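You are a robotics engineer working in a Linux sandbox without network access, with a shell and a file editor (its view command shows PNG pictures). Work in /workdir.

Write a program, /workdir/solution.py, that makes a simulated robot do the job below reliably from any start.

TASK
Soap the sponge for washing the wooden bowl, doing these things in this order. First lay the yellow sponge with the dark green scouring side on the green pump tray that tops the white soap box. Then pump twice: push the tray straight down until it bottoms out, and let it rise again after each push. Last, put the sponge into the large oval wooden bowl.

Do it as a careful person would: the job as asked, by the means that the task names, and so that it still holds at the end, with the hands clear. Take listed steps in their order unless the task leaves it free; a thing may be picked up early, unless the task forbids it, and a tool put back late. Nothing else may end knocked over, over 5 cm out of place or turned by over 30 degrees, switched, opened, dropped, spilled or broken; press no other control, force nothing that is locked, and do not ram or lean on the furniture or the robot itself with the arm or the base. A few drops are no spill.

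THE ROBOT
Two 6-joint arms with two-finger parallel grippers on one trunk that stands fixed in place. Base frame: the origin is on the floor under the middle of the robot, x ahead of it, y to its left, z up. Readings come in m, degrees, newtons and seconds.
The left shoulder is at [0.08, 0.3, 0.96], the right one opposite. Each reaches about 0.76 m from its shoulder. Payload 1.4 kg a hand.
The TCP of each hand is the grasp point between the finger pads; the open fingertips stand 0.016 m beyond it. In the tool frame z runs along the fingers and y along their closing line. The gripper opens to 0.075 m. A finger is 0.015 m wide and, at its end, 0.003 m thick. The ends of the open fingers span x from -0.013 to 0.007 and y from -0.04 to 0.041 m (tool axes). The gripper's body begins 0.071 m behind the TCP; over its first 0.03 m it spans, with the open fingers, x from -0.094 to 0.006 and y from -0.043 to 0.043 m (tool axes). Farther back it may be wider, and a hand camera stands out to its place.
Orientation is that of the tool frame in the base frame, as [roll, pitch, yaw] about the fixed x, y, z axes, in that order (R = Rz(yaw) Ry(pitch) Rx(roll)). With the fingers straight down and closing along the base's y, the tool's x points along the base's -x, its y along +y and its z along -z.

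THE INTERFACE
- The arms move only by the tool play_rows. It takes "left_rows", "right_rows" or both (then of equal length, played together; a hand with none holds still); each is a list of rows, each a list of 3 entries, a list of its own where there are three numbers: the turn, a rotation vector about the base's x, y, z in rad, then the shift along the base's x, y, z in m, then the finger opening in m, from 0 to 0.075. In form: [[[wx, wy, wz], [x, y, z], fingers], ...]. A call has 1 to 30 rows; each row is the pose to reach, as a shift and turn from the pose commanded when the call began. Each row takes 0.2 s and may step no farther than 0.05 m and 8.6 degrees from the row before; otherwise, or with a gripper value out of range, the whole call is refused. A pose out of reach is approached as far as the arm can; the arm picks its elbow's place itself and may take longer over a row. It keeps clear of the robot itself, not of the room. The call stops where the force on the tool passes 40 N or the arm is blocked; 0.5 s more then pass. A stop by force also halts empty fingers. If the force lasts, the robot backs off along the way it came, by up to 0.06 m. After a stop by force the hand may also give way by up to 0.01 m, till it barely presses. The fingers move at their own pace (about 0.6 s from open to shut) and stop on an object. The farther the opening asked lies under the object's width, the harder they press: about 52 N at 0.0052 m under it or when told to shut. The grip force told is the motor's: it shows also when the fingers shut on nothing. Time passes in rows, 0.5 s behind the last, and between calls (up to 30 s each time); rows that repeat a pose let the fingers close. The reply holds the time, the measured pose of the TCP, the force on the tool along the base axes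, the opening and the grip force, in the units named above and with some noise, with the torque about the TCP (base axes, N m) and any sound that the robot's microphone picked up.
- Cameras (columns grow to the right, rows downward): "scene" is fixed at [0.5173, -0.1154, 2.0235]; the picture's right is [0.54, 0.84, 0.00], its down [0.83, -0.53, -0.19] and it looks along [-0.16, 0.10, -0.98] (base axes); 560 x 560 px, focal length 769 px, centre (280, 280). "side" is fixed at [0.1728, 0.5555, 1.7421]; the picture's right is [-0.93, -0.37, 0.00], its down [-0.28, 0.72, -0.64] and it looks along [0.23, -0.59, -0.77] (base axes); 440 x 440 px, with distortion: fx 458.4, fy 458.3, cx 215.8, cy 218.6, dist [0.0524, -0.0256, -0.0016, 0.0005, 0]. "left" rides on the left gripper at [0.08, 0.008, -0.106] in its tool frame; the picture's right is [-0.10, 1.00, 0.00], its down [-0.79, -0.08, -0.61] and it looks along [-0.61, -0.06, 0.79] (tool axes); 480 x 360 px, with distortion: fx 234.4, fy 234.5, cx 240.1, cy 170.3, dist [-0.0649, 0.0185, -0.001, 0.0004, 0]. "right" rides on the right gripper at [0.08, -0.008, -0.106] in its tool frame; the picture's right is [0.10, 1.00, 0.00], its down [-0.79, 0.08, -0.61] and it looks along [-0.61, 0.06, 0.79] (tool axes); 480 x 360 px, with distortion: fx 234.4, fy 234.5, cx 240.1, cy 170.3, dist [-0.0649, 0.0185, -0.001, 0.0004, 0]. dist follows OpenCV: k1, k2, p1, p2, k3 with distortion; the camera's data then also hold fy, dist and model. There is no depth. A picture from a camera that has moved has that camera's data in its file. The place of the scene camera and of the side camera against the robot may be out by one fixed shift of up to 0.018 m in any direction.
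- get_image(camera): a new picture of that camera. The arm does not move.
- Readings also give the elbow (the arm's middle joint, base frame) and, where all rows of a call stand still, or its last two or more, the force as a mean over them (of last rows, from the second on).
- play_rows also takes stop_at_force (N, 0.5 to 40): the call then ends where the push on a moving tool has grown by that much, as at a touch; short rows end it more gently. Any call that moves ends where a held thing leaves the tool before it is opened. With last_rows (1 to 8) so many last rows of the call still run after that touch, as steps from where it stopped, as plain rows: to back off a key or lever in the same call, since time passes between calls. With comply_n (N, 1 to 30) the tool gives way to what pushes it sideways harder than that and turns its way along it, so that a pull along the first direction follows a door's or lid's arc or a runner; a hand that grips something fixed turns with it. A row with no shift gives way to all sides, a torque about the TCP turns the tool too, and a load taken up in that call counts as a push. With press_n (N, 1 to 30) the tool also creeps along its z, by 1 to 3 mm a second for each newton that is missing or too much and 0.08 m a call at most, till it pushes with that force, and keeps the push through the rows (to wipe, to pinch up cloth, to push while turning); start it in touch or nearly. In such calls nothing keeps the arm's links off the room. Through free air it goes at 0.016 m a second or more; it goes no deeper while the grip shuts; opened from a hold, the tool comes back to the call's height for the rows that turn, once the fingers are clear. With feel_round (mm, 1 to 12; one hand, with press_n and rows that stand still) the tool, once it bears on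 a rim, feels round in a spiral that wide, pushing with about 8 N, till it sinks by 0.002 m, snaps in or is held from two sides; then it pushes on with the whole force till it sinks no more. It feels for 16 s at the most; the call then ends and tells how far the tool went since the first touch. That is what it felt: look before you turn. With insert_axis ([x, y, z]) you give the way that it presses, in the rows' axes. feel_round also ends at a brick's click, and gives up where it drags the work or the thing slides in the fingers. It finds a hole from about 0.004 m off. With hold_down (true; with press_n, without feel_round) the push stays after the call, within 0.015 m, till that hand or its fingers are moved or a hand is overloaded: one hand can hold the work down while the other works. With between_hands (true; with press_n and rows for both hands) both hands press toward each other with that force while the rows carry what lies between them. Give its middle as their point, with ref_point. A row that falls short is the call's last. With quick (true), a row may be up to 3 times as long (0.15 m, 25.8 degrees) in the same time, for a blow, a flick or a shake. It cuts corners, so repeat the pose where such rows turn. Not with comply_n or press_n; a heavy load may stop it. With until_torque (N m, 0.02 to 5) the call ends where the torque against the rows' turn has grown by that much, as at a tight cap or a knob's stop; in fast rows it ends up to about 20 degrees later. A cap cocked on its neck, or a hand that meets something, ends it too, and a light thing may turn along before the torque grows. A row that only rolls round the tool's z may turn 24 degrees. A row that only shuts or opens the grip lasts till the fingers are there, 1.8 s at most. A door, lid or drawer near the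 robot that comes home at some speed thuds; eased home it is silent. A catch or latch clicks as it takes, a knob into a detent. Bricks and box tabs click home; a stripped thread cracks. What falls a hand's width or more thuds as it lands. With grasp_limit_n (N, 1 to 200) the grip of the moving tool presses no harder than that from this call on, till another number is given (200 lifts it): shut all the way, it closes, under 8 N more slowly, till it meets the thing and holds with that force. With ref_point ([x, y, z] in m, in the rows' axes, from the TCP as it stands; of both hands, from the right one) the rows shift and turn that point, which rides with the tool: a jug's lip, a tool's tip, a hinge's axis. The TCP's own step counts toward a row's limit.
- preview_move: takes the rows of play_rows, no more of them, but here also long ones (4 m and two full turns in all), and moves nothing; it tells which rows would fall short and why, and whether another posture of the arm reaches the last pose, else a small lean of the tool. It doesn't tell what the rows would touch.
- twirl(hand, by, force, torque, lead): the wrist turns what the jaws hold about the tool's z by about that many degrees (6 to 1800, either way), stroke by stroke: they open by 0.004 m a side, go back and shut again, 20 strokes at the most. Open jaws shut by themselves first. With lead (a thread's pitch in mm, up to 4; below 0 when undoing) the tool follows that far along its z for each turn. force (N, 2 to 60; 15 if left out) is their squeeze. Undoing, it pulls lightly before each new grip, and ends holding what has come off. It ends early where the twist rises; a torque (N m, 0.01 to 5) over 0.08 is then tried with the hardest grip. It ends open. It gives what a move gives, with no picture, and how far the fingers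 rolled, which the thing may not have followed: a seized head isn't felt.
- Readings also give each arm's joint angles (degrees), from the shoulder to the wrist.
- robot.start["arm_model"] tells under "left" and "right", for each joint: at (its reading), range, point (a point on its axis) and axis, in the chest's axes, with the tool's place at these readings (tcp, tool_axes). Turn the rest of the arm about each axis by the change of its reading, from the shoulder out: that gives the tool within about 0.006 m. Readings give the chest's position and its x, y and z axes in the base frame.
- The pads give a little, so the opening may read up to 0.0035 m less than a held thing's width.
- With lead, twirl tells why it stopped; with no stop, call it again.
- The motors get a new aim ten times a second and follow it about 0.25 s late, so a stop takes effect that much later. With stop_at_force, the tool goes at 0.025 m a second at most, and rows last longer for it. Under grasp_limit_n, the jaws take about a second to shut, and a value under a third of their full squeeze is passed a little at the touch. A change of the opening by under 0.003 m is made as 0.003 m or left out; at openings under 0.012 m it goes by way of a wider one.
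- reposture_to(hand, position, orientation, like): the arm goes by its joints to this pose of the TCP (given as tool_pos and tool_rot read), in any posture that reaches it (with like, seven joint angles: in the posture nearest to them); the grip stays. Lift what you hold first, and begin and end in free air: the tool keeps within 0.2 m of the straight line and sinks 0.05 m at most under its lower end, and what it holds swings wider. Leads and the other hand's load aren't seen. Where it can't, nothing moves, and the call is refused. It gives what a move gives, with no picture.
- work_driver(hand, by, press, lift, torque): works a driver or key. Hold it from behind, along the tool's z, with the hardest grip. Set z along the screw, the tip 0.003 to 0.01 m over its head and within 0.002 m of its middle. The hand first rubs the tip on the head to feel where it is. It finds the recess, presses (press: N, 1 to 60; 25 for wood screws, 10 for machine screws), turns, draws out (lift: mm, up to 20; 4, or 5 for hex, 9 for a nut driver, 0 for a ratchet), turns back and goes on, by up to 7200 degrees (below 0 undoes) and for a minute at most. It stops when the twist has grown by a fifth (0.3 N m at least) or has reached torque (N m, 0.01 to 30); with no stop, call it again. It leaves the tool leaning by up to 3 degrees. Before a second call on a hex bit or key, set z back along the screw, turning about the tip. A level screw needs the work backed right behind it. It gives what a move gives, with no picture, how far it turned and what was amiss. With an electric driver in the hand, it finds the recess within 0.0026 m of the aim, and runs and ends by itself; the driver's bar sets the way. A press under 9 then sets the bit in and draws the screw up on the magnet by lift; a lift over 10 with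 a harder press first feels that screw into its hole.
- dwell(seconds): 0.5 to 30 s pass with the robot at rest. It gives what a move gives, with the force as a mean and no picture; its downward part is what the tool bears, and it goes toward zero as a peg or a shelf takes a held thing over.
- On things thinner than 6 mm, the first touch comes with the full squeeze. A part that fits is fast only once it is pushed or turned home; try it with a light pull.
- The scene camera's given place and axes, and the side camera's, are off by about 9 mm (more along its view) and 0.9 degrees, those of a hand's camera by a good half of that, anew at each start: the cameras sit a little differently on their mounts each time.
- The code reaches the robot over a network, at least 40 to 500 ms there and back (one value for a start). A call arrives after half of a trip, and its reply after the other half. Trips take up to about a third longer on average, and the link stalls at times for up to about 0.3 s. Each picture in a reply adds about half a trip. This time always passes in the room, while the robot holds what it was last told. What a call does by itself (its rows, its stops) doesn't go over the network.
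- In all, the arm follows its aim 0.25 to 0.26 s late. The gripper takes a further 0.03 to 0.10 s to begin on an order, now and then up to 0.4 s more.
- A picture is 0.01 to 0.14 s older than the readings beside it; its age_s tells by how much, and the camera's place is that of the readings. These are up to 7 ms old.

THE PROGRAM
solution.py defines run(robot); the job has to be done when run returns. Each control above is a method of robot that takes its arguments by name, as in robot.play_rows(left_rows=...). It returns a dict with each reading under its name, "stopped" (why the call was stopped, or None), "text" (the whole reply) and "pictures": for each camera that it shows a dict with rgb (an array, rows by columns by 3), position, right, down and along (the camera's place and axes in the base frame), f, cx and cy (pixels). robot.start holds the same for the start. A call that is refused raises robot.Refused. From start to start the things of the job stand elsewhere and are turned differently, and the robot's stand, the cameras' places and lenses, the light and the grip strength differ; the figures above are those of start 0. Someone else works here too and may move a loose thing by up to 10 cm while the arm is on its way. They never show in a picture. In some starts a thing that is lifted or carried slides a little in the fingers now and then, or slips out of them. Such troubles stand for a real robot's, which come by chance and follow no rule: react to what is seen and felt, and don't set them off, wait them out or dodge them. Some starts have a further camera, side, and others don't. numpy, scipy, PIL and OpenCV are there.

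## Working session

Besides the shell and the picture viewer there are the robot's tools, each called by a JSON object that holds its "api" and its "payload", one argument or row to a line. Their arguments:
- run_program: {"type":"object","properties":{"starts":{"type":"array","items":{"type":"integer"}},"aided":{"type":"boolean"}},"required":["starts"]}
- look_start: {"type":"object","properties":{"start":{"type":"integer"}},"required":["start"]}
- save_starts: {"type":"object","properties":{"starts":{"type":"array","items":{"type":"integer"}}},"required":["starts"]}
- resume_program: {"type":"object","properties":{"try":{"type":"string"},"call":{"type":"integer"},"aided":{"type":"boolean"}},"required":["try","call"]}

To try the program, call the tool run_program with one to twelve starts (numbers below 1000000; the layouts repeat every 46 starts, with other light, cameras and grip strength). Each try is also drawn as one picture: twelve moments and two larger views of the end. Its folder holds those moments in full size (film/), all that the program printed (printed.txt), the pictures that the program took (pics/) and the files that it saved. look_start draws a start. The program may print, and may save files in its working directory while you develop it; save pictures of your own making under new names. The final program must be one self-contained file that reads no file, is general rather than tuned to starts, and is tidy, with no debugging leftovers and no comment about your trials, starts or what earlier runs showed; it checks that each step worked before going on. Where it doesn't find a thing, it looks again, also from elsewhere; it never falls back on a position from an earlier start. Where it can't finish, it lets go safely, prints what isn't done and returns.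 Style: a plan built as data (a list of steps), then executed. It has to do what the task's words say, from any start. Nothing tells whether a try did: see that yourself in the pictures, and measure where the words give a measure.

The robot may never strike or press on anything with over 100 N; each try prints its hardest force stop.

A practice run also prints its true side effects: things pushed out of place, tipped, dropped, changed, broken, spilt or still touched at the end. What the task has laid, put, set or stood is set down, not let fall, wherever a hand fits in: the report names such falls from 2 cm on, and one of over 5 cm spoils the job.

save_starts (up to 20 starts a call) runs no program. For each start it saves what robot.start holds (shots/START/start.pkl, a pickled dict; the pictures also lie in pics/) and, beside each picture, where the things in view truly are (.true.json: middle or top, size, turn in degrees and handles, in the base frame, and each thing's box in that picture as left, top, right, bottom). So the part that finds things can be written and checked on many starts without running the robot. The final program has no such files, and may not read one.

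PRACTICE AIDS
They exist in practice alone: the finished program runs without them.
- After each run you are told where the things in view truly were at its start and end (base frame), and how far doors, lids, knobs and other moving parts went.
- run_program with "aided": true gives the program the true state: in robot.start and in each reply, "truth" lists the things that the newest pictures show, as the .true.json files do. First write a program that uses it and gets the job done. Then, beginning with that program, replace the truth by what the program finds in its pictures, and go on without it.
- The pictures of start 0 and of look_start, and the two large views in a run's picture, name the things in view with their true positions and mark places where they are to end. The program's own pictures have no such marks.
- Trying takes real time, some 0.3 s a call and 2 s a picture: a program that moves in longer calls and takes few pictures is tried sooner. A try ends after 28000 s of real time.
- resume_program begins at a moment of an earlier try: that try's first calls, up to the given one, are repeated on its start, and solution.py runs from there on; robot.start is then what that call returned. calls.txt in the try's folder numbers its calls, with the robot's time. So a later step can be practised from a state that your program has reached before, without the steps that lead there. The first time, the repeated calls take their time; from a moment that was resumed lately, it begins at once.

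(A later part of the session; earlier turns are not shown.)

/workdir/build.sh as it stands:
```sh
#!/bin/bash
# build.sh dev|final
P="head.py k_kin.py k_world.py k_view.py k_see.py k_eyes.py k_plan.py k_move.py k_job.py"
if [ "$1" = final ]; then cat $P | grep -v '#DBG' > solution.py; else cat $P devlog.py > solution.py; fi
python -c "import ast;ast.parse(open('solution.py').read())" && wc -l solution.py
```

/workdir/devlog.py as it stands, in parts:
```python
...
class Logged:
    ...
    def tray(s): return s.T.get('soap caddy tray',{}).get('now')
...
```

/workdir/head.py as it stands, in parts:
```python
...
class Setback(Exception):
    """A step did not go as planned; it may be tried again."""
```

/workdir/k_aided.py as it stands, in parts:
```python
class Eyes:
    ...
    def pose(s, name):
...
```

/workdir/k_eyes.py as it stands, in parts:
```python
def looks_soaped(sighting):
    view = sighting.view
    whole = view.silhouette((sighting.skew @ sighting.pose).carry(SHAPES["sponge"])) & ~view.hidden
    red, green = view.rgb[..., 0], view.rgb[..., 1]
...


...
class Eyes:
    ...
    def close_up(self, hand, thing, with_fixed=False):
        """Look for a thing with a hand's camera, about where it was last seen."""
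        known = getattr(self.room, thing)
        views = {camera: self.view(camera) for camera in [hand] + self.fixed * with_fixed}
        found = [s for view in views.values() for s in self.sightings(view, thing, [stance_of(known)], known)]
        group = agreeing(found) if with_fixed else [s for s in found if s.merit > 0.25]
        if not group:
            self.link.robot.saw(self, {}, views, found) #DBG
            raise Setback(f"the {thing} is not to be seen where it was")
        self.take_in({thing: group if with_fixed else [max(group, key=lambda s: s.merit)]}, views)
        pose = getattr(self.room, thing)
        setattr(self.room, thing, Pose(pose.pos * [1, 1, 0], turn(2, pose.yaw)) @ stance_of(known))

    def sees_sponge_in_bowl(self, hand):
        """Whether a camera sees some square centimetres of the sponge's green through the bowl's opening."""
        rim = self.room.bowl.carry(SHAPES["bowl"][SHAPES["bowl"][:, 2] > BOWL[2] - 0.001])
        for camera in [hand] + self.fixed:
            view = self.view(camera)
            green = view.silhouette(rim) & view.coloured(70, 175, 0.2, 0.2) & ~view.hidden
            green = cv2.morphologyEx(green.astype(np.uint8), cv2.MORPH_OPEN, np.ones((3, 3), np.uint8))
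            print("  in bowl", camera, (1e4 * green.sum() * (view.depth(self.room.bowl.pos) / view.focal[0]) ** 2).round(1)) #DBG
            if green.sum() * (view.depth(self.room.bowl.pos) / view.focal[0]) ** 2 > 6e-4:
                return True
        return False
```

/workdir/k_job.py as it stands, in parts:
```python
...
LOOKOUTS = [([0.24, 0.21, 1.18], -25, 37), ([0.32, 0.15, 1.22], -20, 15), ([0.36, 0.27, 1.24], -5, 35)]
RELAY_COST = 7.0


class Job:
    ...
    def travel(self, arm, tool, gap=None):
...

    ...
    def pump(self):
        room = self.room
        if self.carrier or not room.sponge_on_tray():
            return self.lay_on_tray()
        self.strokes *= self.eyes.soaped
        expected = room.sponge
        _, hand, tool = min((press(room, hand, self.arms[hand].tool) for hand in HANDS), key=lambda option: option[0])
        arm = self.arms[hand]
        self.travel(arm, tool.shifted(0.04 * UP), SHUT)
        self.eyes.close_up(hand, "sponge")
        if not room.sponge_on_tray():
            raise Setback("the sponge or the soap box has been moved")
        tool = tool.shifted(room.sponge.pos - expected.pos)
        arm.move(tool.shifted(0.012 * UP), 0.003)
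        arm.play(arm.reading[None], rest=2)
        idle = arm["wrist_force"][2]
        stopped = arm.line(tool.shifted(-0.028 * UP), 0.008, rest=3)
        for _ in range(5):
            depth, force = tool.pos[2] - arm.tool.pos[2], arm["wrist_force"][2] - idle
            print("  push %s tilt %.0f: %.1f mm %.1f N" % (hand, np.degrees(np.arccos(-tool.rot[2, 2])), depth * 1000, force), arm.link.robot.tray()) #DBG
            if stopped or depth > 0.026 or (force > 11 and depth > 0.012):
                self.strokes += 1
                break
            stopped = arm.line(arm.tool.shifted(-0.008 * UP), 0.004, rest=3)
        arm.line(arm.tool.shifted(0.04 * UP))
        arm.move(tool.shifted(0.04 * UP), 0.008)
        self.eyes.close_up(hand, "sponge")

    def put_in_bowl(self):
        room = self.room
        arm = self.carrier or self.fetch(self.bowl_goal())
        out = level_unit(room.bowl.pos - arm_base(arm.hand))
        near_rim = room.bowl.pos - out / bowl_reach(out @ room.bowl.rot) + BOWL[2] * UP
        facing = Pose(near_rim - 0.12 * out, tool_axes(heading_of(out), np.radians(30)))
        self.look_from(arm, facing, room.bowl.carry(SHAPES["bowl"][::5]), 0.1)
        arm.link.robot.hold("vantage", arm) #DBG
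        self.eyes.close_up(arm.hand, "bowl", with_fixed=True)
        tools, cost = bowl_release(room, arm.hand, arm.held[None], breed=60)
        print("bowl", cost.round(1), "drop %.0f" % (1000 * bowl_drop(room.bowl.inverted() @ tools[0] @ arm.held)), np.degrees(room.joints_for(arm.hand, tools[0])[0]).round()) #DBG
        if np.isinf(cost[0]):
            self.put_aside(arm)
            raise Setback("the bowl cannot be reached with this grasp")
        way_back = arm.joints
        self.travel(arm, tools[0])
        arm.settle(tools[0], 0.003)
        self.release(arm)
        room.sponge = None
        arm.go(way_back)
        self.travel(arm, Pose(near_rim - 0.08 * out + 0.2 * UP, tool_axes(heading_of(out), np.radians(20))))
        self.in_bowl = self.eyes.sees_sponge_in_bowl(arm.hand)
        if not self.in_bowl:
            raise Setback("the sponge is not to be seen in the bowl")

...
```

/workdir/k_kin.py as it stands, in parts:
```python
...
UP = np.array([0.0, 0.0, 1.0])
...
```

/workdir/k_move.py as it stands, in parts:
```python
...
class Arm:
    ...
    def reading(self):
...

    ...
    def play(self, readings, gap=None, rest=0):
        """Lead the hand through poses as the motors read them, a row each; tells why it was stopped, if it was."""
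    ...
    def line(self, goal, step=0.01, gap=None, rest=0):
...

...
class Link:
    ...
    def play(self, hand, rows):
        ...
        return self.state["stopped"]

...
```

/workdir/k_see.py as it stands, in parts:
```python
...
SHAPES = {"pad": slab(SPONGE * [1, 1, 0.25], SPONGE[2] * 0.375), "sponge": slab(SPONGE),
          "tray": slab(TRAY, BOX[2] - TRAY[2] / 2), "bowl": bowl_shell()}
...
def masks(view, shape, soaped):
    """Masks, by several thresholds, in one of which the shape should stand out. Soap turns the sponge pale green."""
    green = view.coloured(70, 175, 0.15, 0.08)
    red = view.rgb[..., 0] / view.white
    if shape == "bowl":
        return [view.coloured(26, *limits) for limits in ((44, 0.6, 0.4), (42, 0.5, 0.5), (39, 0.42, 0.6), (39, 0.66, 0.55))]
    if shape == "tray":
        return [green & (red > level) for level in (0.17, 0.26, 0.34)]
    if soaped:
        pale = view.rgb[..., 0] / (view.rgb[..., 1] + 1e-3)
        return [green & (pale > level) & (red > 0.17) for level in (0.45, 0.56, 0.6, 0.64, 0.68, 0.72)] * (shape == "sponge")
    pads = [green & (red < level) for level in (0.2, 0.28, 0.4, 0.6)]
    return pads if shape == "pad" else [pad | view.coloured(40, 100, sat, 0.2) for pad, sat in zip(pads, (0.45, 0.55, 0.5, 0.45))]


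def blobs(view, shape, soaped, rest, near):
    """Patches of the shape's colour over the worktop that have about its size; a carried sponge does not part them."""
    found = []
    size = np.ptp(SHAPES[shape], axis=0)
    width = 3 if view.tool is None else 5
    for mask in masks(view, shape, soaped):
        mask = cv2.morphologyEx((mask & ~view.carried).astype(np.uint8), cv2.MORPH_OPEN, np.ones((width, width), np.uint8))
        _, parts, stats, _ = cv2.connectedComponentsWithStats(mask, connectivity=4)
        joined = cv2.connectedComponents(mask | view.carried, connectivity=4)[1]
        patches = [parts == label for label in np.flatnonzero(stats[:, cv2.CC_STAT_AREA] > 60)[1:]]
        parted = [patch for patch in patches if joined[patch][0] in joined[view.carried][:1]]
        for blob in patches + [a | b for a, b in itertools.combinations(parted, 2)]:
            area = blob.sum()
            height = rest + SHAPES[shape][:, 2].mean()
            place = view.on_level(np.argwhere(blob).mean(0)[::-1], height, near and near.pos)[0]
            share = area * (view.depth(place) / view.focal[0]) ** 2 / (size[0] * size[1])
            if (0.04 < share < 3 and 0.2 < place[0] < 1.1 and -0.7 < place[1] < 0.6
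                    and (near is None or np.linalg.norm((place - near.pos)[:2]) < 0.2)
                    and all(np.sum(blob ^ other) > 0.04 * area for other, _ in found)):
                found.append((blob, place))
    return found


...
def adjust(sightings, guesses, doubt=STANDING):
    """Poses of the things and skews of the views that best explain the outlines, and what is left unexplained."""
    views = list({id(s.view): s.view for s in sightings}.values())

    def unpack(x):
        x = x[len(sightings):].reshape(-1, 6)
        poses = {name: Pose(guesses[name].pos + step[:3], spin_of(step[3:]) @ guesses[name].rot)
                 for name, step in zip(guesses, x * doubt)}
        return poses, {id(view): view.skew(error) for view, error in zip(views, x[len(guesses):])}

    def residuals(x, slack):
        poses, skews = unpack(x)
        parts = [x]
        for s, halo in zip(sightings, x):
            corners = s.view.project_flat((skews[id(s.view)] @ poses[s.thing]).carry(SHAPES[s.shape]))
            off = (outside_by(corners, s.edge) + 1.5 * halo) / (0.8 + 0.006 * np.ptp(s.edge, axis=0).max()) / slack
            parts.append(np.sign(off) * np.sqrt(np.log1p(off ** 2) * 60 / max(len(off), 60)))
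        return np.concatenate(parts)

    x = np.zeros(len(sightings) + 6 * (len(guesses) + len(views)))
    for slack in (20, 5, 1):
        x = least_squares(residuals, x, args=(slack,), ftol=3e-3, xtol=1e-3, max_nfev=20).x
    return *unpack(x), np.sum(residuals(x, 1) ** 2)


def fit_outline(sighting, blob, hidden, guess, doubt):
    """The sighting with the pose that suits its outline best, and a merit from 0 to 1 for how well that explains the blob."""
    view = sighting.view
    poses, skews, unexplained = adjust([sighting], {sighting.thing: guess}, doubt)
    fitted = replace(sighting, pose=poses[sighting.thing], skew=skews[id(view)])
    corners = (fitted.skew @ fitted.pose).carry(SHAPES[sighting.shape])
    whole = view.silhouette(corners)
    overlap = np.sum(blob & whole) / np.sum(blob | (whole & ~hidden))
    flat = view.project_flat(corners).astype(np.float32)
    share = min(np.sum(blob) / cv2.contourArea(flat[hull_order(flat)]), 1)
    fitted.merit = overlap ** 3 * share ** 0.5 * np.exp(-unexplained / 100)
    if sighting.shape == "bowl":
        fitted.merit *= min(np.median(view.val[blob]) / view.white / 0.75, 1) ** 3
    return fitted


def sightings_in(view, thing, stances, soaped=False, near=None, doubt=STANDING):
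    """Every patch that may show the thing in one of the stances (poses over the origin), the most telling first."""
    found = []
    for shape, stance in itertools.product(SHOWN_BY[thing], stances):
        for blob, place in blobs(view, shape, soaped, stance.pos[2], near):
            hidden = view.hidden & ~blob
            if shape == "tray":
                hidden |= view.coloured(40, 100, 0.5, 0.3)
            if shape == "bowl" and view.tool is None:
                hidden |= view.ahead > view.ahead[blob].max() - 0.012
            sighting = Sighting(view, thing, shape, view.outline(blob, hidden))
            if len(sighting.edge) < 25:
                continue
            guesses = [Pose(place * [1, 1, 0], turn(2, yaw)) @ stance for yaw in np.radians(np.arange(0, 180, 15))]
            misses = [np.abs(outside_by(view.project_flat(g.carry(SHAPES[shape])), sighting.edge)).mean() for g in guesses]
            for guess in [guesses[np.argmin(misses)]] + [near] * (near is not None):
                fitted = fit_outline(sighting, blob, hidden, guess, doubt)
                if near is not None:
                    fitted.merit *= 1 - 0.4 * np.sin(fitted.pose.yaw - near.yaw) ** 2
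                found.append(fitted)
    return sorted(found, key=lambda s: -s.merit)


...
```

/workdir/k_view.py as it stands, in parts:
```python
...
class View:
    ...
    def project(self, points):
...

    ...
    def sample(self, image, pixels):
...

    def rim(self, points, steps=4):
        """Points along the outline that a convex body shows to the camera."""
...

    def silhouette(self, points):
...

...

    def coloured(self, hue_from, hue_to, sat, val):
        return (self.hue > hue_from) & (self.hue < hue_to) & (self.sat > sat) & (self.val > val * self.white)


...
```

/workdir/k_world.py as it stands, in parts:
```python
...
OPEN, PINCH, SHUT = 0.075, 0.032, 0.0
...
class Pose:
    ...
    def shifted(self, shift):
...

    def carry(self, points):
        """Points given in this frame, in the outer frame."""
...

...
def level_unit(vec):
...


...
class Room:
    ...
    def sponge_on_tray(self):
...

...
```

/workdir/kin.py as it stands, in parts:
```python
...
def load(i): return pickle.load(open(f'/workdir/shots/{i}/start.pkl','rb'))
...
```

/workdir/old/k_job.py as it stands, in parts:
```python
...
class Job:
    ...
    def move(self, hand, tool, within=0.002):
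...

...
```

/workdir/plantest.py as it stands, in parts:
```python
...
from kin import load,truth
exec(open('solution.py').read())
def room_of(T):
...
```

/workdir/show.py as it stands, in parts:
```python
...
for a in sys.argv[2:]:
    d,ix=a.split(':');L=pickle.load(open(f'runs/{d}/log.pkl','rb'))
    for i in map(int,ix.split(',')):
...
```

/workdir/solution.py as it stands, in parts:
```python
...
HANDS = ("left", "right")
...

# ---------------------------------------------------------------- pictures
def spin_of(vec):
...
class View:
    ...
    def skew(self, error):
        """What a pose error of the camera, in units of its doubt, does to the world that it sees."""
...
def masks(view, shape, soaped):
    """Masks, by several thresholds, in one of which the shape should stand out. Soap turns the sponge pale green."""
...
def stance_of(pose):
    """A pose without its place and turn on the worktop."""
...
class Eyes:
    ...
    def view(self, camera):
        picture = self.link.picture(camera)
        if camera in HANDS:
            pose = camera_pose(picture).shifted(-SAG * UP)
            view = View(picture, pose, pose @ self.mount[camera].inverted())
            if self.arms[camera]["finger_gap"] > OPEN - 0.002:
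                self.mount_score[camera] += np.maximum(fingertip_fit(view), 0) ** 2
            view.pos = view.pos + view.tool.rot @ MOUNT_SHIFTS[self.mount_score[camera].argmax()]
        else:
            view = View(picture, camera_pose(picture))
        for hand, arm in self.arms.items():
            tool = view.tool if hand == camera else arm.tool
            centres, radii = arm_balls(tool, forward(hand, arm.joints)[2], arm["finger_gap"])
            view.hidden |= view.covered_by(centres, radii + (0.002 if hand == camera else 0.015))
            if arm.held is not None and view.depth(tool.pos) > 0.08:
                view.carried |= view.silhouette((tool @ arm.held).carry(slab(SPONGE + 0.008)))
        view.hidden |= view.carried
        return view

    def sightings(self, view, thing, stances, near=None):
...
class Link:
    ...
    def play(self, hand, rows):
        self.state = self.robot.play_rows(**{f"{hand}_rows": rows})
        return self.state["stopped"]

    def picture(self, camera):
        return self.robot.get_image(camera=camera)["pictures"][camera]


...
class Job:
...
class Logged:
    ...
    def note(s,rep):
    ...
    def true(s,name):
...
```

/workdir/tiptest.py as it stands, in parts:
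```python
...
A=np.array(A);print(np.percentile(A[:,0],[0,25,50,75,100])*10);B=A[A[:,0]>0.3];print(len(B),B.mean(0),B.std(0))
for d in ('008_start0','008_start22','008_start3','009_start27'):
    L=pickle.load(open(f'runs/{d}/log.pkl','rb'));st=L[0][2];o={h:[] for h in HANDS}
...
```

View /workdir/view/a.png

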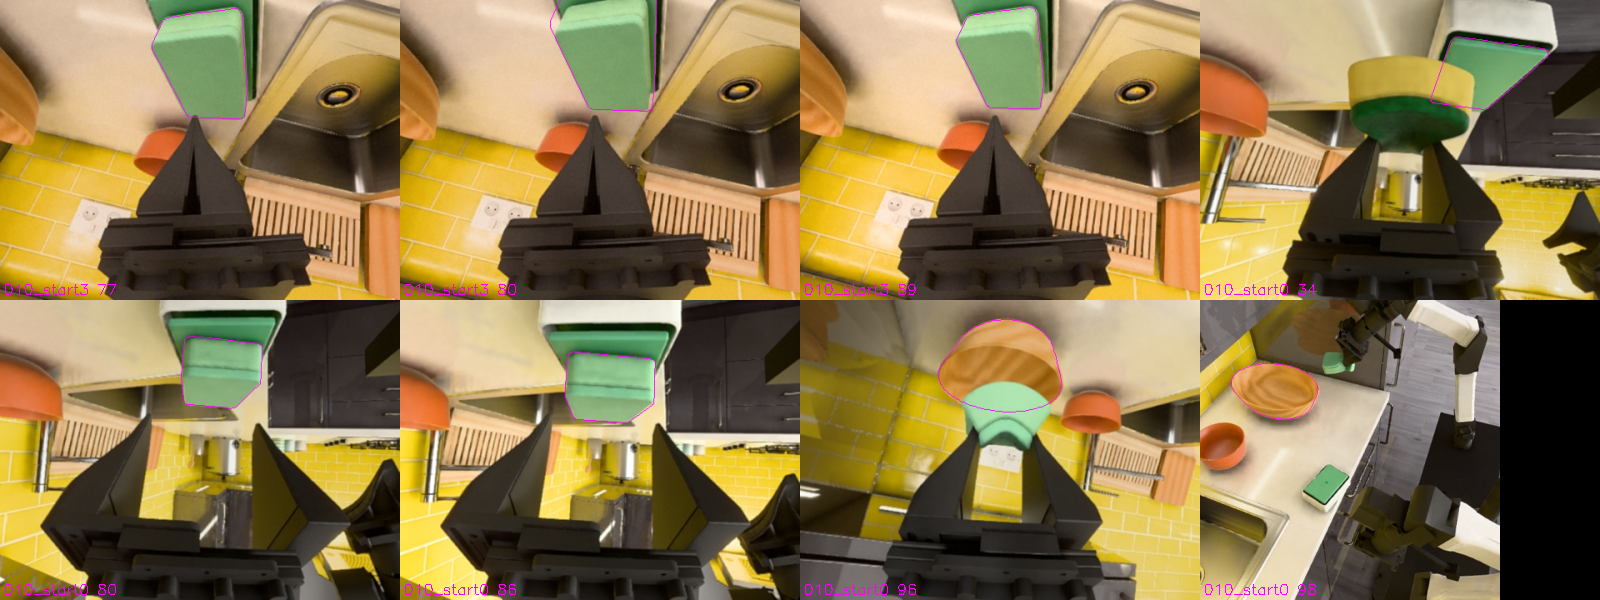

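```bash
cd /workdir && export OMP_NUM_THREADS=1; cat > replay.py <<'E'
import sys,time,pickle
exec(open('solution.py').read())
class FR:
    def __init__(s,st): s.start=st;s.Refused=Exception;s.pics={}
    def get_image(s,camera): return {'pictures':{camera:s.pics[camera]}}
def replay(d,want):
    """yields (i, job, camera) at each get_image, with the room set to the truth"""
    L=pickle.load(open('runs/'+d+'/log.pkl','rb'));fr=FR(L[0][2]);lg=Logged(fr);job=Job(lg);lg.saw=lambda *a:None
    job.room.front=0.4;job.room.left=0.2
    for i,(n,k,r) in enumerate(L):
        lg.note(r)
        if n=='play_rows': job.eyes.link.state=r
        if n=='get_image':
            fr.pics[k['camera']]=r['pictures'][k['camera']];lg.log=lg.log[:1]
            for t in('sponge','box','bowl'): setattr(job.room,t,lg.true(t))
            if want(i,L): yield i,job,k['camera'],L
            elif k['camera'] in HANDS and job.arms[k['camera']]['finger_gap']>0.073: job.eyes.view(k['camera'])
E
cat > t.py <<'E'
from replay import *
ims=[]
for d,ix in (('010_start0',(80,86)),('010_start3',(80,))):
  for i,job,c,L in replay(d,lambda i,L:i in ix):
    v=job.eyes.view(c);k=job.room.sponge;job.eyes.soaped=True
    f=job.eyes.sightings(v,'sponge',[stance_of(k)],k)
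    for s in f[:6]: print(i,'%.2f'%s.merit,((s.skew@s.pose).pos-k.pos)*1000,len(s.edge))
    if i==86:
        for y in range(55,150,8): print(y,v.hue[y,250].round(),v.sat[y,250].round(2),v.val[y,250].round(2),(v.rgb[y,250,0]/v.rgb[y,250,1]).round(2))
    ims.append(np.hstack([(v.rgb[:180,120:360,::-1]*255).astype(np.uint8)]+[np.repeat(m[:180,120:360,None],3,2).astype(np.uint8)*255 for m in masks(v,'sponge',True)]))
cv2.imwrite('view/a.png',np.vstack(ims))
E
python t.py
```

```text
80 0.42 [-2.246  4.215 13.009] 212
80 0.39 [-2.026  5.457 12.81 ] 141
80 0.19 [18.235 84.808  4.071] 217
80 0.18 [17.641 83.327  4.514] 217
86 0.33 [-4.044  5.692 12.092] 133
86 0.10 [18.295 81.982 11.036] 225
86 0.10 [19.055 83.092 10.814] 225
86 0.09 [-13.683 -18.389  10.168] 201
55 136.0 0.52 0.51 0.48
63 136.0 0.62 0.36 0.38
71 119.0 0.29 0.71 0.72
79 119.0 0.29 0.77 0.72
87 120.0 0.28 0.75 0.72
95 120.0 0.27 0.77 0.73
103 127.0 0.35 0.54 0.65
111 134.0 0.34 0.77 0.66
119 105.0 0.31 0.65 0.77
127 103.0 0.3 0.69 0.78
135 104.0 0.29 0.72 0.79
143 100.0 0.27 0.73 0.82
80 0.67 [-12.701  -1.939  14.788] 145
80 0.67 [-12.708  -1.94   14.793] 145
80 0.59 [-5.987 -5.569  7.539] 130
80 0.59 [-5.996 -5.569  7.542] 130
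```

View /workdir/view/a.png

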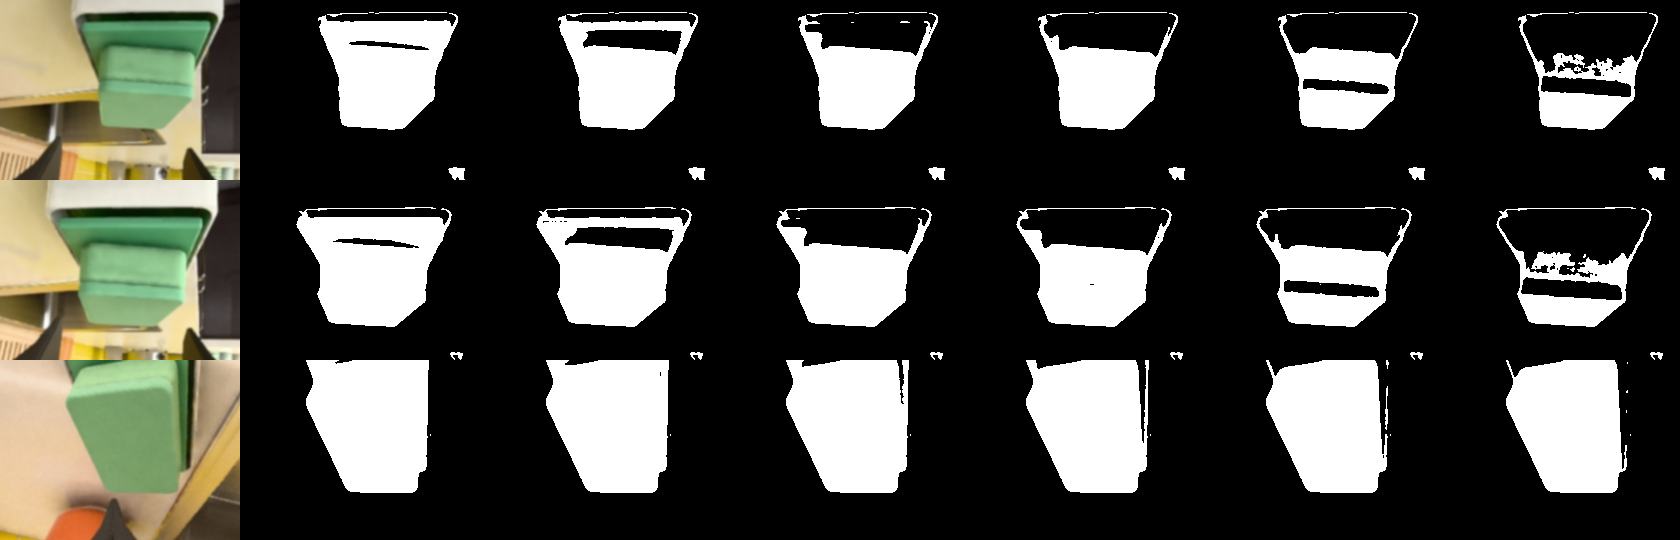

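```bash
cd /workdir && export OMP_NUM_THREADS=1; python - <<'E'
s=open('k_see.py').read()
s=s.replace('''    width = 3 if view.tool is None else 5
    for mask in masks(view, shape, soaped):
        mask = cv2.morphologyEx((mask & ~view.carried).astype(np.uint8), cv2.MORPH_OPEN, np.ones((width, width), np.uint8))
''','''    width = 3 if view.tool is None else 5
    if soaped and near is not None:
        width = int(np.clip(0.009 * view.focal[0] / np.linalg.norm(near.pos - view.pos), width, 17)) | 1
    for mask in masks(view, shape, soaped):
        mask = opened(mask & ~view.carried, width)
''')
s=s.replace('''def blobs(''','''def opened(mask, width):
    """The mask without what is narrower than so many pixels."""
    disc = np.hypot(*(np.indices((width, width)) - width // 2)) <= width / 2
    return cv2.morphologyEx(mask.astype(np.uint8), cv2.MORPH_OPEN, disc.astype(np.uint8))


def blobs(''')
s=s.replace('''                if near is not None:
                    fitted.merit *= 1 - 0.4 * np.sin(fitted.pose.yaw - near.yaw) ** 2
''','''                if near is not None:
                    moved = np.linalg.norm((fitted.pose.pos - near.pos)[:2])
                    fitted.merit *= (0.8 + 0.2 * np.exp(-(moved / 0.01) ** 2)) * (1 - 0.4 * np.sin(fitted.pose.yaw - near.yaw) ** 2)
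''')
open('k_see.py','w').write(s)
s=open('k_eyes.py').read()
s=s.replace('''            green = view.silhouette(rim) & view.coloured(70, 175, 0.2, 0.2) & ~view.hidden
            green = cv2.morphologyEx(green.astype(np.uint8), cv2.MORPH_OPEN, np.ones((3, 3), np.uint8))
''','''            green = opened(view.silhouette(rim) & view.coloured(70, 175, 0.2, 0.2) & ~view.hidden, 3)
''')
s=s.replace("s.merit > 0.25]","s.merit > 0.2]")
open('k_eyes.py','w').write(s)
s=open('k_job.py').read()
a=s.index('        self.travel(arm, tool.shifted(0.04 * UP), SHUT)');b=s.index('    def put_in_bowl')
s=s[:a]+'''        aside = 0.04 * UP + 0.015 * level_unit((tool @ self.eyes.mount[hand]).pos - tool.pos)
        self.travel(arm, tool.shifted(aside), SHUT)
        self.eyes.close_up(hand, "sponge")
        if not room.sponge_on_tray():
            raise Setback("the sponge or the soap box has been moved")
        tool = tool.shifted(room.sponge.pos - expected.pos)
        arm.move(tool.shifted(0.012 * UP), 0.003)
        arm.play(arm.reading[None], rest=2)
        idle = arm["wrist_force"][2]
        stopped = arm.line(tool.shifted(-0.032 * UP), 0.008, rest=3)
        for _ in range(8):
            depth, force = tool.pos[2] - arm.tool.pos[2], arm["wrist_force"][2] - idle
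            print("  push %s tilt %.0f: %.1f mm %.1f N" % (hand, np.degrees(np.arccos(-tool.rot[2, 2])), depth * 1000, force), arm.link.robot.tray()) #DBG
            if stopped or depth > BOTTOM_DEPTH or (force > 10 and depth > 0.012):
                break
            stopped = arm.line(Pose(tool.pos * [1, 1, 0] + (arm.tool.pos[2] - 0.012) * UP, tool.rot), 0.006, rest=3)
        self.strokes += depth > 0.012
        arm.line(arm.tool.shifted(0.04 * UP))
        arm.move(tool.shifted(aside), 0.008)
        self.eyes.close_up(hand, "sponge")

'''+s[b:]
s=s.replace("RELAY_COST = 7.0\n","RELAY_COST = 7.0\nBOTTOM_DEPTH = 0.023  # the tray's stroke, and as much again twice over for the give of the sponge\n")
open('k_job.py','w').write(s)
E
./build.sh dev; cat > t.py <<'E'
from replay import *
for d in ('010_start0','010_start3','008_start0','009_start22','009_start27'):
  def want(i,L): return L[i][1]['camera'] in HANDS
  for i,job,c,L in replay(d,want):
    v=job.eyes.view(c);k=job.room.sponge;a=job.arms[c]
    if i<16 or 0.02<a['finger_gap']<0.05 or not 0.025<np.linalg.norm(a.tool.pos-k.pos)<0.13 or k.pos[0]>0.7 or i>110: continue
    t=time.time();f=sorted(job.eyes.sightings(v,'sponge',[stance_of(k)],k),key=lambda s:-s.merit)
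    print(d,i,c[0],*(('%.2f'%f[0].merit,looks_soaped(f[0]),(((f[0].skew@f[0].pose).pos-k.pos)*1000).round(),'%.0f'%((np.degrees(f[0].pose.yaw-k.yaw)+90)%180-90)) if f else ['NONE']),'%.1fs'%(time.time()-t))
E
python t.py
```

```text
1313 solution.py
010_start0 18 r 0.81 False [ 6.  6. -0.] 2 3.0s
010_start0 24 r 0.81 False [3. 5. 1.] 2 2.3s
010_start0 43 r 0.74 False [ 2. 12.  8.] 1 2.2s
010_start0 49 l 0.81 False [ 6. -2. -2.] -0 1.6s
010_start0 59 l 0.81 True [ 6. -2. -3.] 1 1.2s
010_start0 63 l 0.82 True [ 6. -2. -2.] 1 1.3s
010_start0 74 l 0.83 True [ 6. -2. -2.] 0 1.5s
010_start0 80 r 0.29 False [-15. -37.   7.] 8 2.7s
010_start0 86 r 0.31 False [-16. -30.   3.] 6 2.6s
010_start3 19 l 0.75 False [ -1. -14.  10.] -2 0.3s
010_start3 25 l 0.74 False [-1. -7.  6.] -2 0.4s
010_start3 27 l 0.68 False [ -4. -11.   6.] -3 0.6s
010_start3 29 l 0.75 False [  0. -13.   6.] -2 0.5s
010_start3 35 r 0.80 False [ 1. -6. -7.] -2 2.1s
010_start3 39 r 0.76 False [-1. -4. -7.] -1 2.0s
010_start3 57 r 0.81 False [-5. -0.  1.] -1 2.3s
010_start3 64 l 0.86 False [ 1. -7.  4.] -3 1.4s
010_start3 77 l 0.75 True [ 3. -4.  4.] -3 1.3s
010_start3 80 l 0.65 True [ 4. -4.  4.] -2 1.1s
010_start3 89 l 0.74 True [ 3. -6.  5.] -3 1.0s
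010_start3 93 l 0.72 True [ 5. -4.  3.] -3 1.1s
010_start3 106 l 0.74 True [ 3. -6.  3.] -3 1.3s
010_start3 109 l 0.77 True [ 4. -4.  3.] -2 1.3s
008_start0 18 r 0.82 False [ 3.  5. -0.] 2 2.3s
008_start0 40 r 0.76 False [1. 9. 8.] 0 2.2s
008_start0 45 l 0.80 False [ 2. -3. -2.] -0 1.3s
008_start0 57 l 0.76 True [-0. -1.  2.] -1 1.2s
008_start0 60 l 0.76 True [-1. -2.  1.] -1 1.2s
008_start0 68 l 0.74 True [-1.  1.  4.] -1 1.2s
008_start0 73 r 0.26 True [-10. -24.  13.] -3 2.9s
008_start0 75 r 0.18 True [-15.  -6.   8.] 17 1.9s
008_start0 83 r 0.40 False [-53. -12. -10.] -14 1.5s
009_start22 16 l 0.91 False [-1. -1. -1.] -2 1.1s
009_start22 35 l 0.60 False [ 3.  3. -3.] -2 1.4s
009_start22 38 l 0.83 False [ 2. -0. -2.] -2 0.9s
009_start22 46 l 0.65 True [ 2. -1.  1.] -2 1.1s
009_start22 49 l 0.69 True [3. 0. 1.] -2 1.1s
009_start22 59 l 0.70 True [2. 1. 2.] -2 1.0s
009_start22 63 r 0.69 True [-4.  9. 17.] 0 0.7s
009_start22 67 r 0.72 True [-5.  9. 16.] 1 0.9s
009_start22 70 r 0.68 True [-7.  9. 12.] 1 0.7s
009_start27 18 l 0.82 False [-3. -8. -0.] -1 3.4s
009_start27 39 l 0.74 False [-1. -5.  2.] -2 2.4s
009_start27 43 l 0.85 False [ 3. -2. -0.] -2 1.4s
009_start27 53 l 0.78 True [ 1. -3. -0.] -2 1.9s
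009_start27 56 l 0.83 True [ 1. -3.  0.] -2 1.6s
009_start27 67 l 0.83 True [ 3. -3.  0.] -2 1.6s
009_start27 72 r 0.72 True [-2. -3. -6.] 0 2.0s
009_start27 77 r 0.40 True [-7. -3. -5.] 0 1.4s
```

```bash
cd /workdir && export OMP_NUM_THREADS=1; cat > t.py <<'E'
from replay import *
def draw(v,found,col=(255,0,255),z=3):
    im=cv2.resize((v.rgb[...,::-1]*255).astype(np.uint8),None,fx=z,fy=z,interpolation=cv2.INTER_CUBIC)
    for f in found:
        p=v.project(v.rim((f.skew@f.pose).carry(SHAPES[f.shape])));cv2.polylines(im,[((p+0.5)*z).round().astype(np.int32)],True,col,1)
        for e in ((v.project(v.pos+np.column_stack([(f.edge-v.centre)/v.focal,np.ones(len(f.edge))])@v.axes)+0.5)*z).round().astype(int): cv2.circle(im,tuple(e.tolist()),2,(255,0,0),-1)
    return im[:200*z,150*z:330*z]
ims=[]
for d,ix in (('010_start0',(80,86)),('008_start0',(73,75)),('009_start27',(72,77))):
  for i,job,c,L in replay(d,lambda i,L:i in ix):
    v=job.eyes.view(c);k=job.room.sponge;job.eyes.soaped=True
    f=sorted(job.eyes.sightings(v,'sponge',[stance_of(k)],k),key=lambda s:-s.merit)
    for s in f[:3]: print(i,'%.2f'%s.merit,((s.skew@s.pose).pos-k.pos)*1000,len(s.edge),'%.0f'%adjust([s],{'sponge':s.pose})[2])
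    ims.append(draw(v,f[:1]))
cv2.imwrite('view/a.png',cv2.resize(np.vstack([np.hstack(ims[:3]),np.hstack(ims[3:])]),None,fx=0.8,fy=0.8,interpolation=cv2.INTER_AREA))
E
python t.py
```

```text
80 0.25 [-11.477 -26.908  18.148] 146 52
80 0.20 [18.597 84.909  3.691] 214 35
80 0.19 [18.279 84.015  3.961] 214 35
86 0.15 [ -8.552 -13.64   13.976] 229 60
86 0.15 [ -8.838 -14.004  14.048] 229 60
86 0.13 [ -9.973 -17.271  13.622] 239 60
73 0.26 [ -9.976 -23.678  12.532] 126 29
73 0.15 [-18.237 -19.416  14.405] 133 54
73 0.11 [ -9.991 -23.19   12.28 ] 131 52
75 0.18 [-15.138  -5.678   7.591] 125 46
75 0.11 [-9.879 -0.44   5.173] 125 63
75 0.11 [-9.433 15.966 -6.885] 129 36
72 0.72 [-2.086 -3.222 -6.336] 177 13
72 0.53 [-2.653 -2.715 -6.295] 129 33
72 0.28 [-24.57   -3.899  -6.664] 175 27
77 0.40 [-6.741 -3.164 -5.227] 136 17
77 0.34 [-18.701  -0.346  -8.243] 121 24
77 0.34 [ 31.213  -1.421 -22.238] 127 13
```

View /workdir/view/a.png

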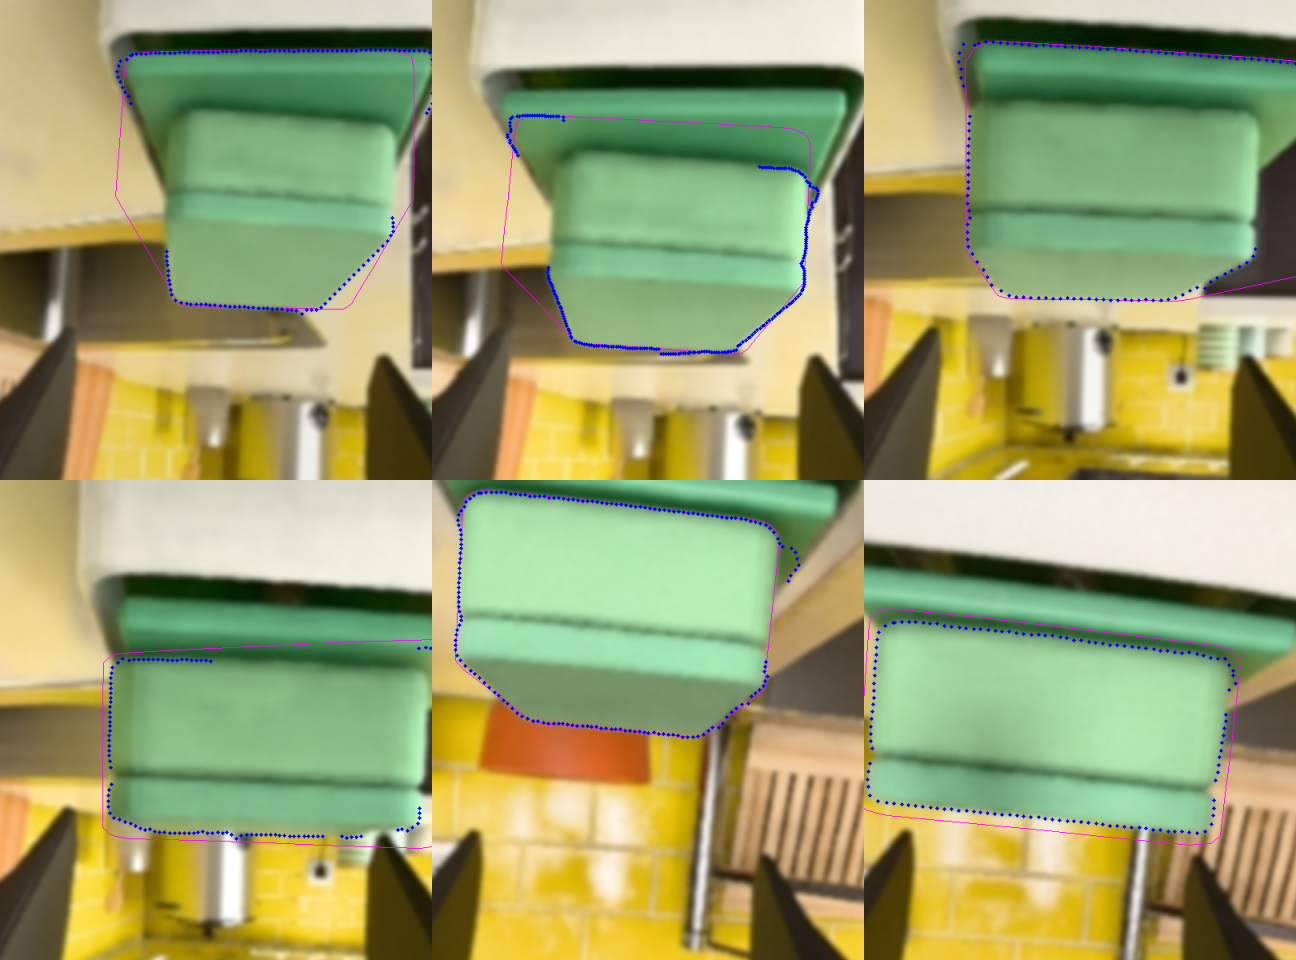

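```bash
cd /workdir && export OMP_NUM_THREADS=1; python - <<'E'
s=open('k_see.py').read()
s=s.replace('''def opened(mask, width):
    """The mask without what is narrower than so many pixels."""
    disc = np.hypot(*(np.indices((width, width)) - width // 2)) <= width / 2
    return cv2.morphologyEx(mask.astype(np.uint8), cv2.MORPH_OPEN, disc.astype(np.uint8))
''','''def tidied(mask, width, seam=1):
    """The mask without what is narrower than width, and with gaps up to seam closed (in pixels, both odd)."""
    for operation, size in ((cv2.MORPH_OPEN, width), (cv2.MORPH_CLOSE, seam)):
        disc = np.hypot(*(np.indices((size, size)) - size // 2)) <= size / 2
        mask = cv2.morphologyEx(mask.astype(np.uint8), operation, disc.astype(np.uint8))
    return mask
''')
s=s.replace('''    width = 3 if view.tool is None else 5
    if soaped and near is not None:
        width = int(np.clip(0.009 * view.focal[0] / np.linalg.norm(near.pos - view.pos), width, 17)) | 1
    for mask in masks(view, shape, soaped):
        mask = opened(mask & ~view.carried, width)
''','''    width = 3 if view.tool is None else 5
    if soaped and near is not None:
        width = int(np.clip(0.007 * view.focal[0] / np.linalg.norm(near.pos - view.pos), width, 15)) | 1
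    for mask in masks(view, shape, soaped):
        mask = tidied(mask & ~view.carried, width, 2 * width + 3 if soaped else 1)
''')
s=s.replace("for level in (0.45, 0.56, 0.6, 0.64, 0.68, 0.72)]","for level in (0.45, *np.arange(0.55, 0.79, 0.025))]")
s=s.replace("ftol=3e-3, xtol=1e-3, max_nfev=20","ftol=3e-3 if slack > 1 else 1e-3, xtol=1e-3, max_nfev=20")
open('k_see.py','w').write(s)
s=open('k_eyes.py').read().replace('opened(','tidied(')
open('k_eyes.py','w').write(s)
E
./build.sh dev; python t.py
```

```text
1315 solution.py
80 0.56 [-2.209  4.668 13.088] 133 31
80 0.51 [-1.997  5.309 13.378] 129 32
80 0.28 [-11.276 -26.377  17.894] 148 52
86 0.54 [-4.107  5.771 12.116] 142 28
86 0.50 [-4.261  6.336 12.408] 137 30
86 0.15 [ -7.406 -15.73   14.883] 221 63
73 0.29 [-11.002 -24.057  12.747] 141 30
73 0.16 [-19.343 -17.848  16.286] 179 72
73 0.12 [ 1.12  51.175  3.417] 127 62
75 0.15 [ -5.238 -12.283   6.251] 121 48
75 0.15 [-6.244 -7.965  6.899] 121 48
75 0.12 [ -7.104 -17.871   6.212] 237 30
72 0.63 [-2.425 -3.429 -6.325] 121 18
72 0.62 [-2.474 -3.435 -6.304] 121 18
72 0.57 [-2.154 -3.328 -6.34 ] 234 13
77 0.52 [-2.297 -3.474 -6.066] 177 24
77 0.34 [-18.655  -0.327  -8.243] 179 23
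77 0.32 [ 30.768  -1.316 -22.133] 126 14
```

View /workdir/view/a.png

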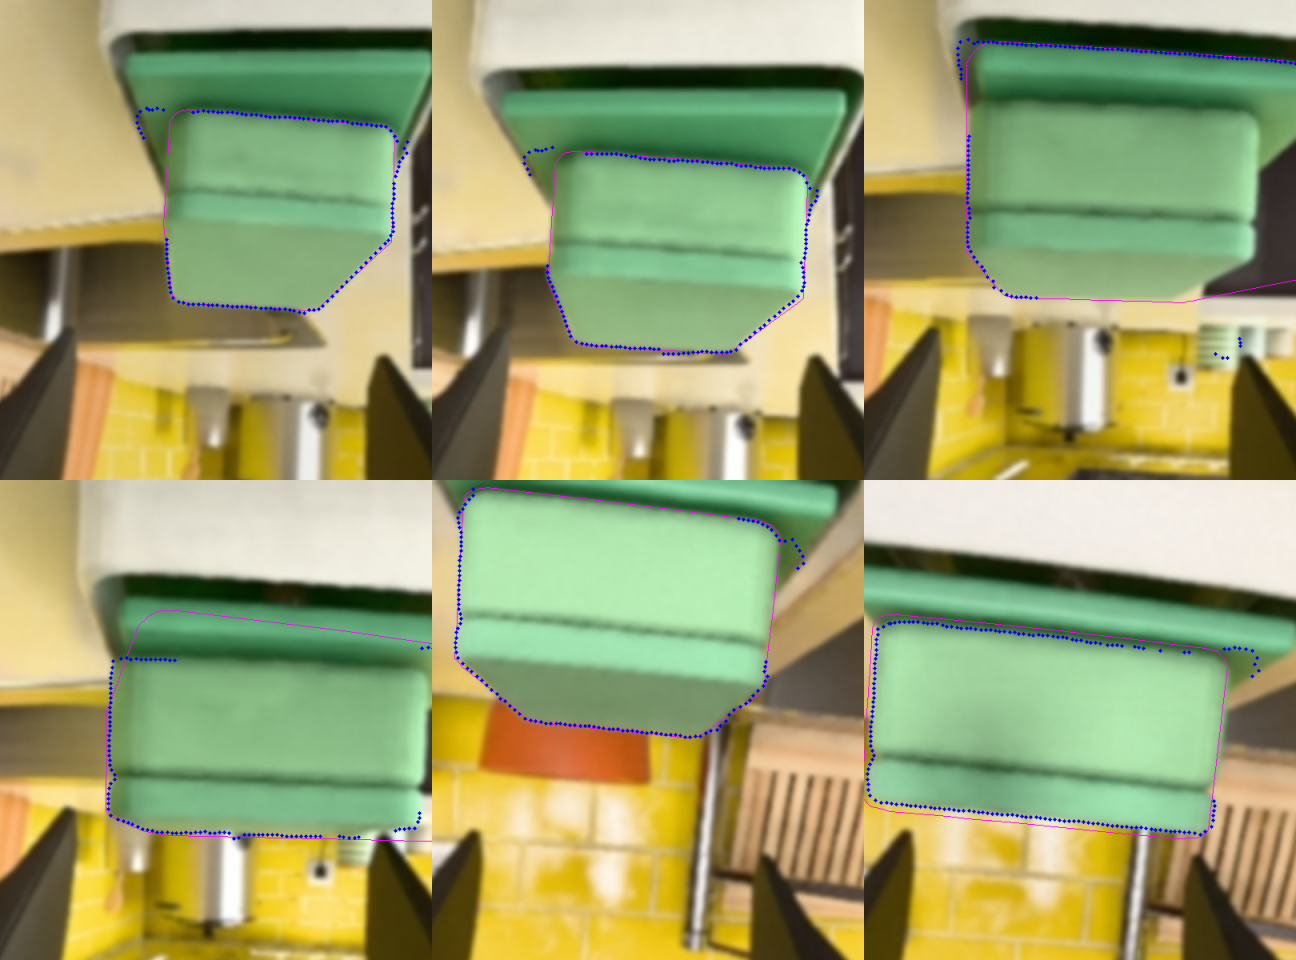

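```bash
cd /workdir && export OMP_NUM_THREADS=1; python - <<'E'
s=open('k_see.py').read()
a=s.index('    if soaped:\n        pale');b=s.index('    pads = ')
s=s[:a]+'''    if soaped:
        pale = view.rgb[..., 0] / (view.rgb[..., 1] + 1e-3)
        return ([green & (pale > level) & (red > 0.17) for level in (0.45, *np.arange(0.56, 0.78, 0.03))]
                + [green & (pale > 0.55) & (red > level) for level in np.geomspace(0.28, 0.72, 11)]) * (shape == "sponge")
'''+s[b:]
s=s.replace('''    fitted.merit = overlap ** 3 * share ** 0.5 * np.exp(-unexplained / 100)
''','''    fitted.merit = overlap ** 3 * share ** 0.5 * np.exp(-unexplained / 100)
    if view.tool is not None and sighting.thing == "sponge":
        fitted.merit *= view.edge_support(corners) ** 2
''')
open('k_see.py','w').write(s)
s=open('k_view.py').read()
s=s.replace('''    def coloured(self''','''    def edge_support(self, points):
        """The share of a convex body's visible outline along which the picture shows an edge."""
        ring = self.project(self.rim(points))
        run = np.append(0, np.cumsum(np.linalg.norm(np.diff(ring, axis=0, append=ring[:1]), axis=1)))
        pixels = np.column_stack([np.interp(np.linspace(0, 1, 100, False) * run[-1], run[:-1], c, period=run[-1]) for c in ring.T])
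        normal = (np.roll(pixels, -1, 0) - np.roll(pixels, 1, 0))[:, ::-1] * [1, -1]
        normal /= np.linalg.norm(normal, axis=1, keepdims=True)
        across = pixels[:, None] + normal[:, None] * np.array([-4.0, -2.0, 0.0, 2.0, 4.0])[:, None]
        colours = np.sqrt(self.sample(self.rgb, across))
        step = np.linalg.norm(colours[:, 2:] - colours[:, :-2], axis=2).max(1)
        seen = np.all((across > 0) & (across < self.val.shape[::-1]), (1, 2))
        return np.sum(seen * np.minimum(step / 0.06, 1)) / max(seen.sum(), 1)

    def coloured(self''')
open('k_view.py','w').write(s)
E
./build.sh dev; time python t.py
```

```text
1331 solution.py
80 0.59 [-1.564  7.55  11.98 ] 139 22
80 0.59 [-1.552  7.603 11.958] 139 22
80 0.58 [-1.69   6.659 12.338] 141 26
86 0.61 [-4.047  6.409 11.979] 151 20
86 0.52 [-3.911  6.163 11.999] 141 31
86 0.50 [-2.36  17.05   9.009] 146 28
73 0.27 [-11.002 -24.057  12.747] 141 30
73 0.22 [ 1.836 26.035  5.232] 191 58
73 0.22 [-11.534 -23.198  12.67 ] 231 28
75 0.14 [ -5.238 -12.283   6.251] 121 48
75 0.14 [-6.244 -7.965  6.899] 121 48
75 0.11 [-8.936 16.651 -7.214] 129 38
72 0.63 [-2.424 -3.442 -6.323] 121 17
72 0.63 [-2.474 -3.452 -6.303] 121 17
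72 0.61 [-2.074 -3.275 -6.38 ] 133 10
77 0.52 [-2.297 -3.474 -6.066] 177 24
77 0.35 [ -6.593 -13.29   -7.17 ] 133 22
77 0.33 [ 30.926  -0.977 -22.115] 125 19
real	0m10.013s
user	0m9.729s
sys	0m0.486s
```

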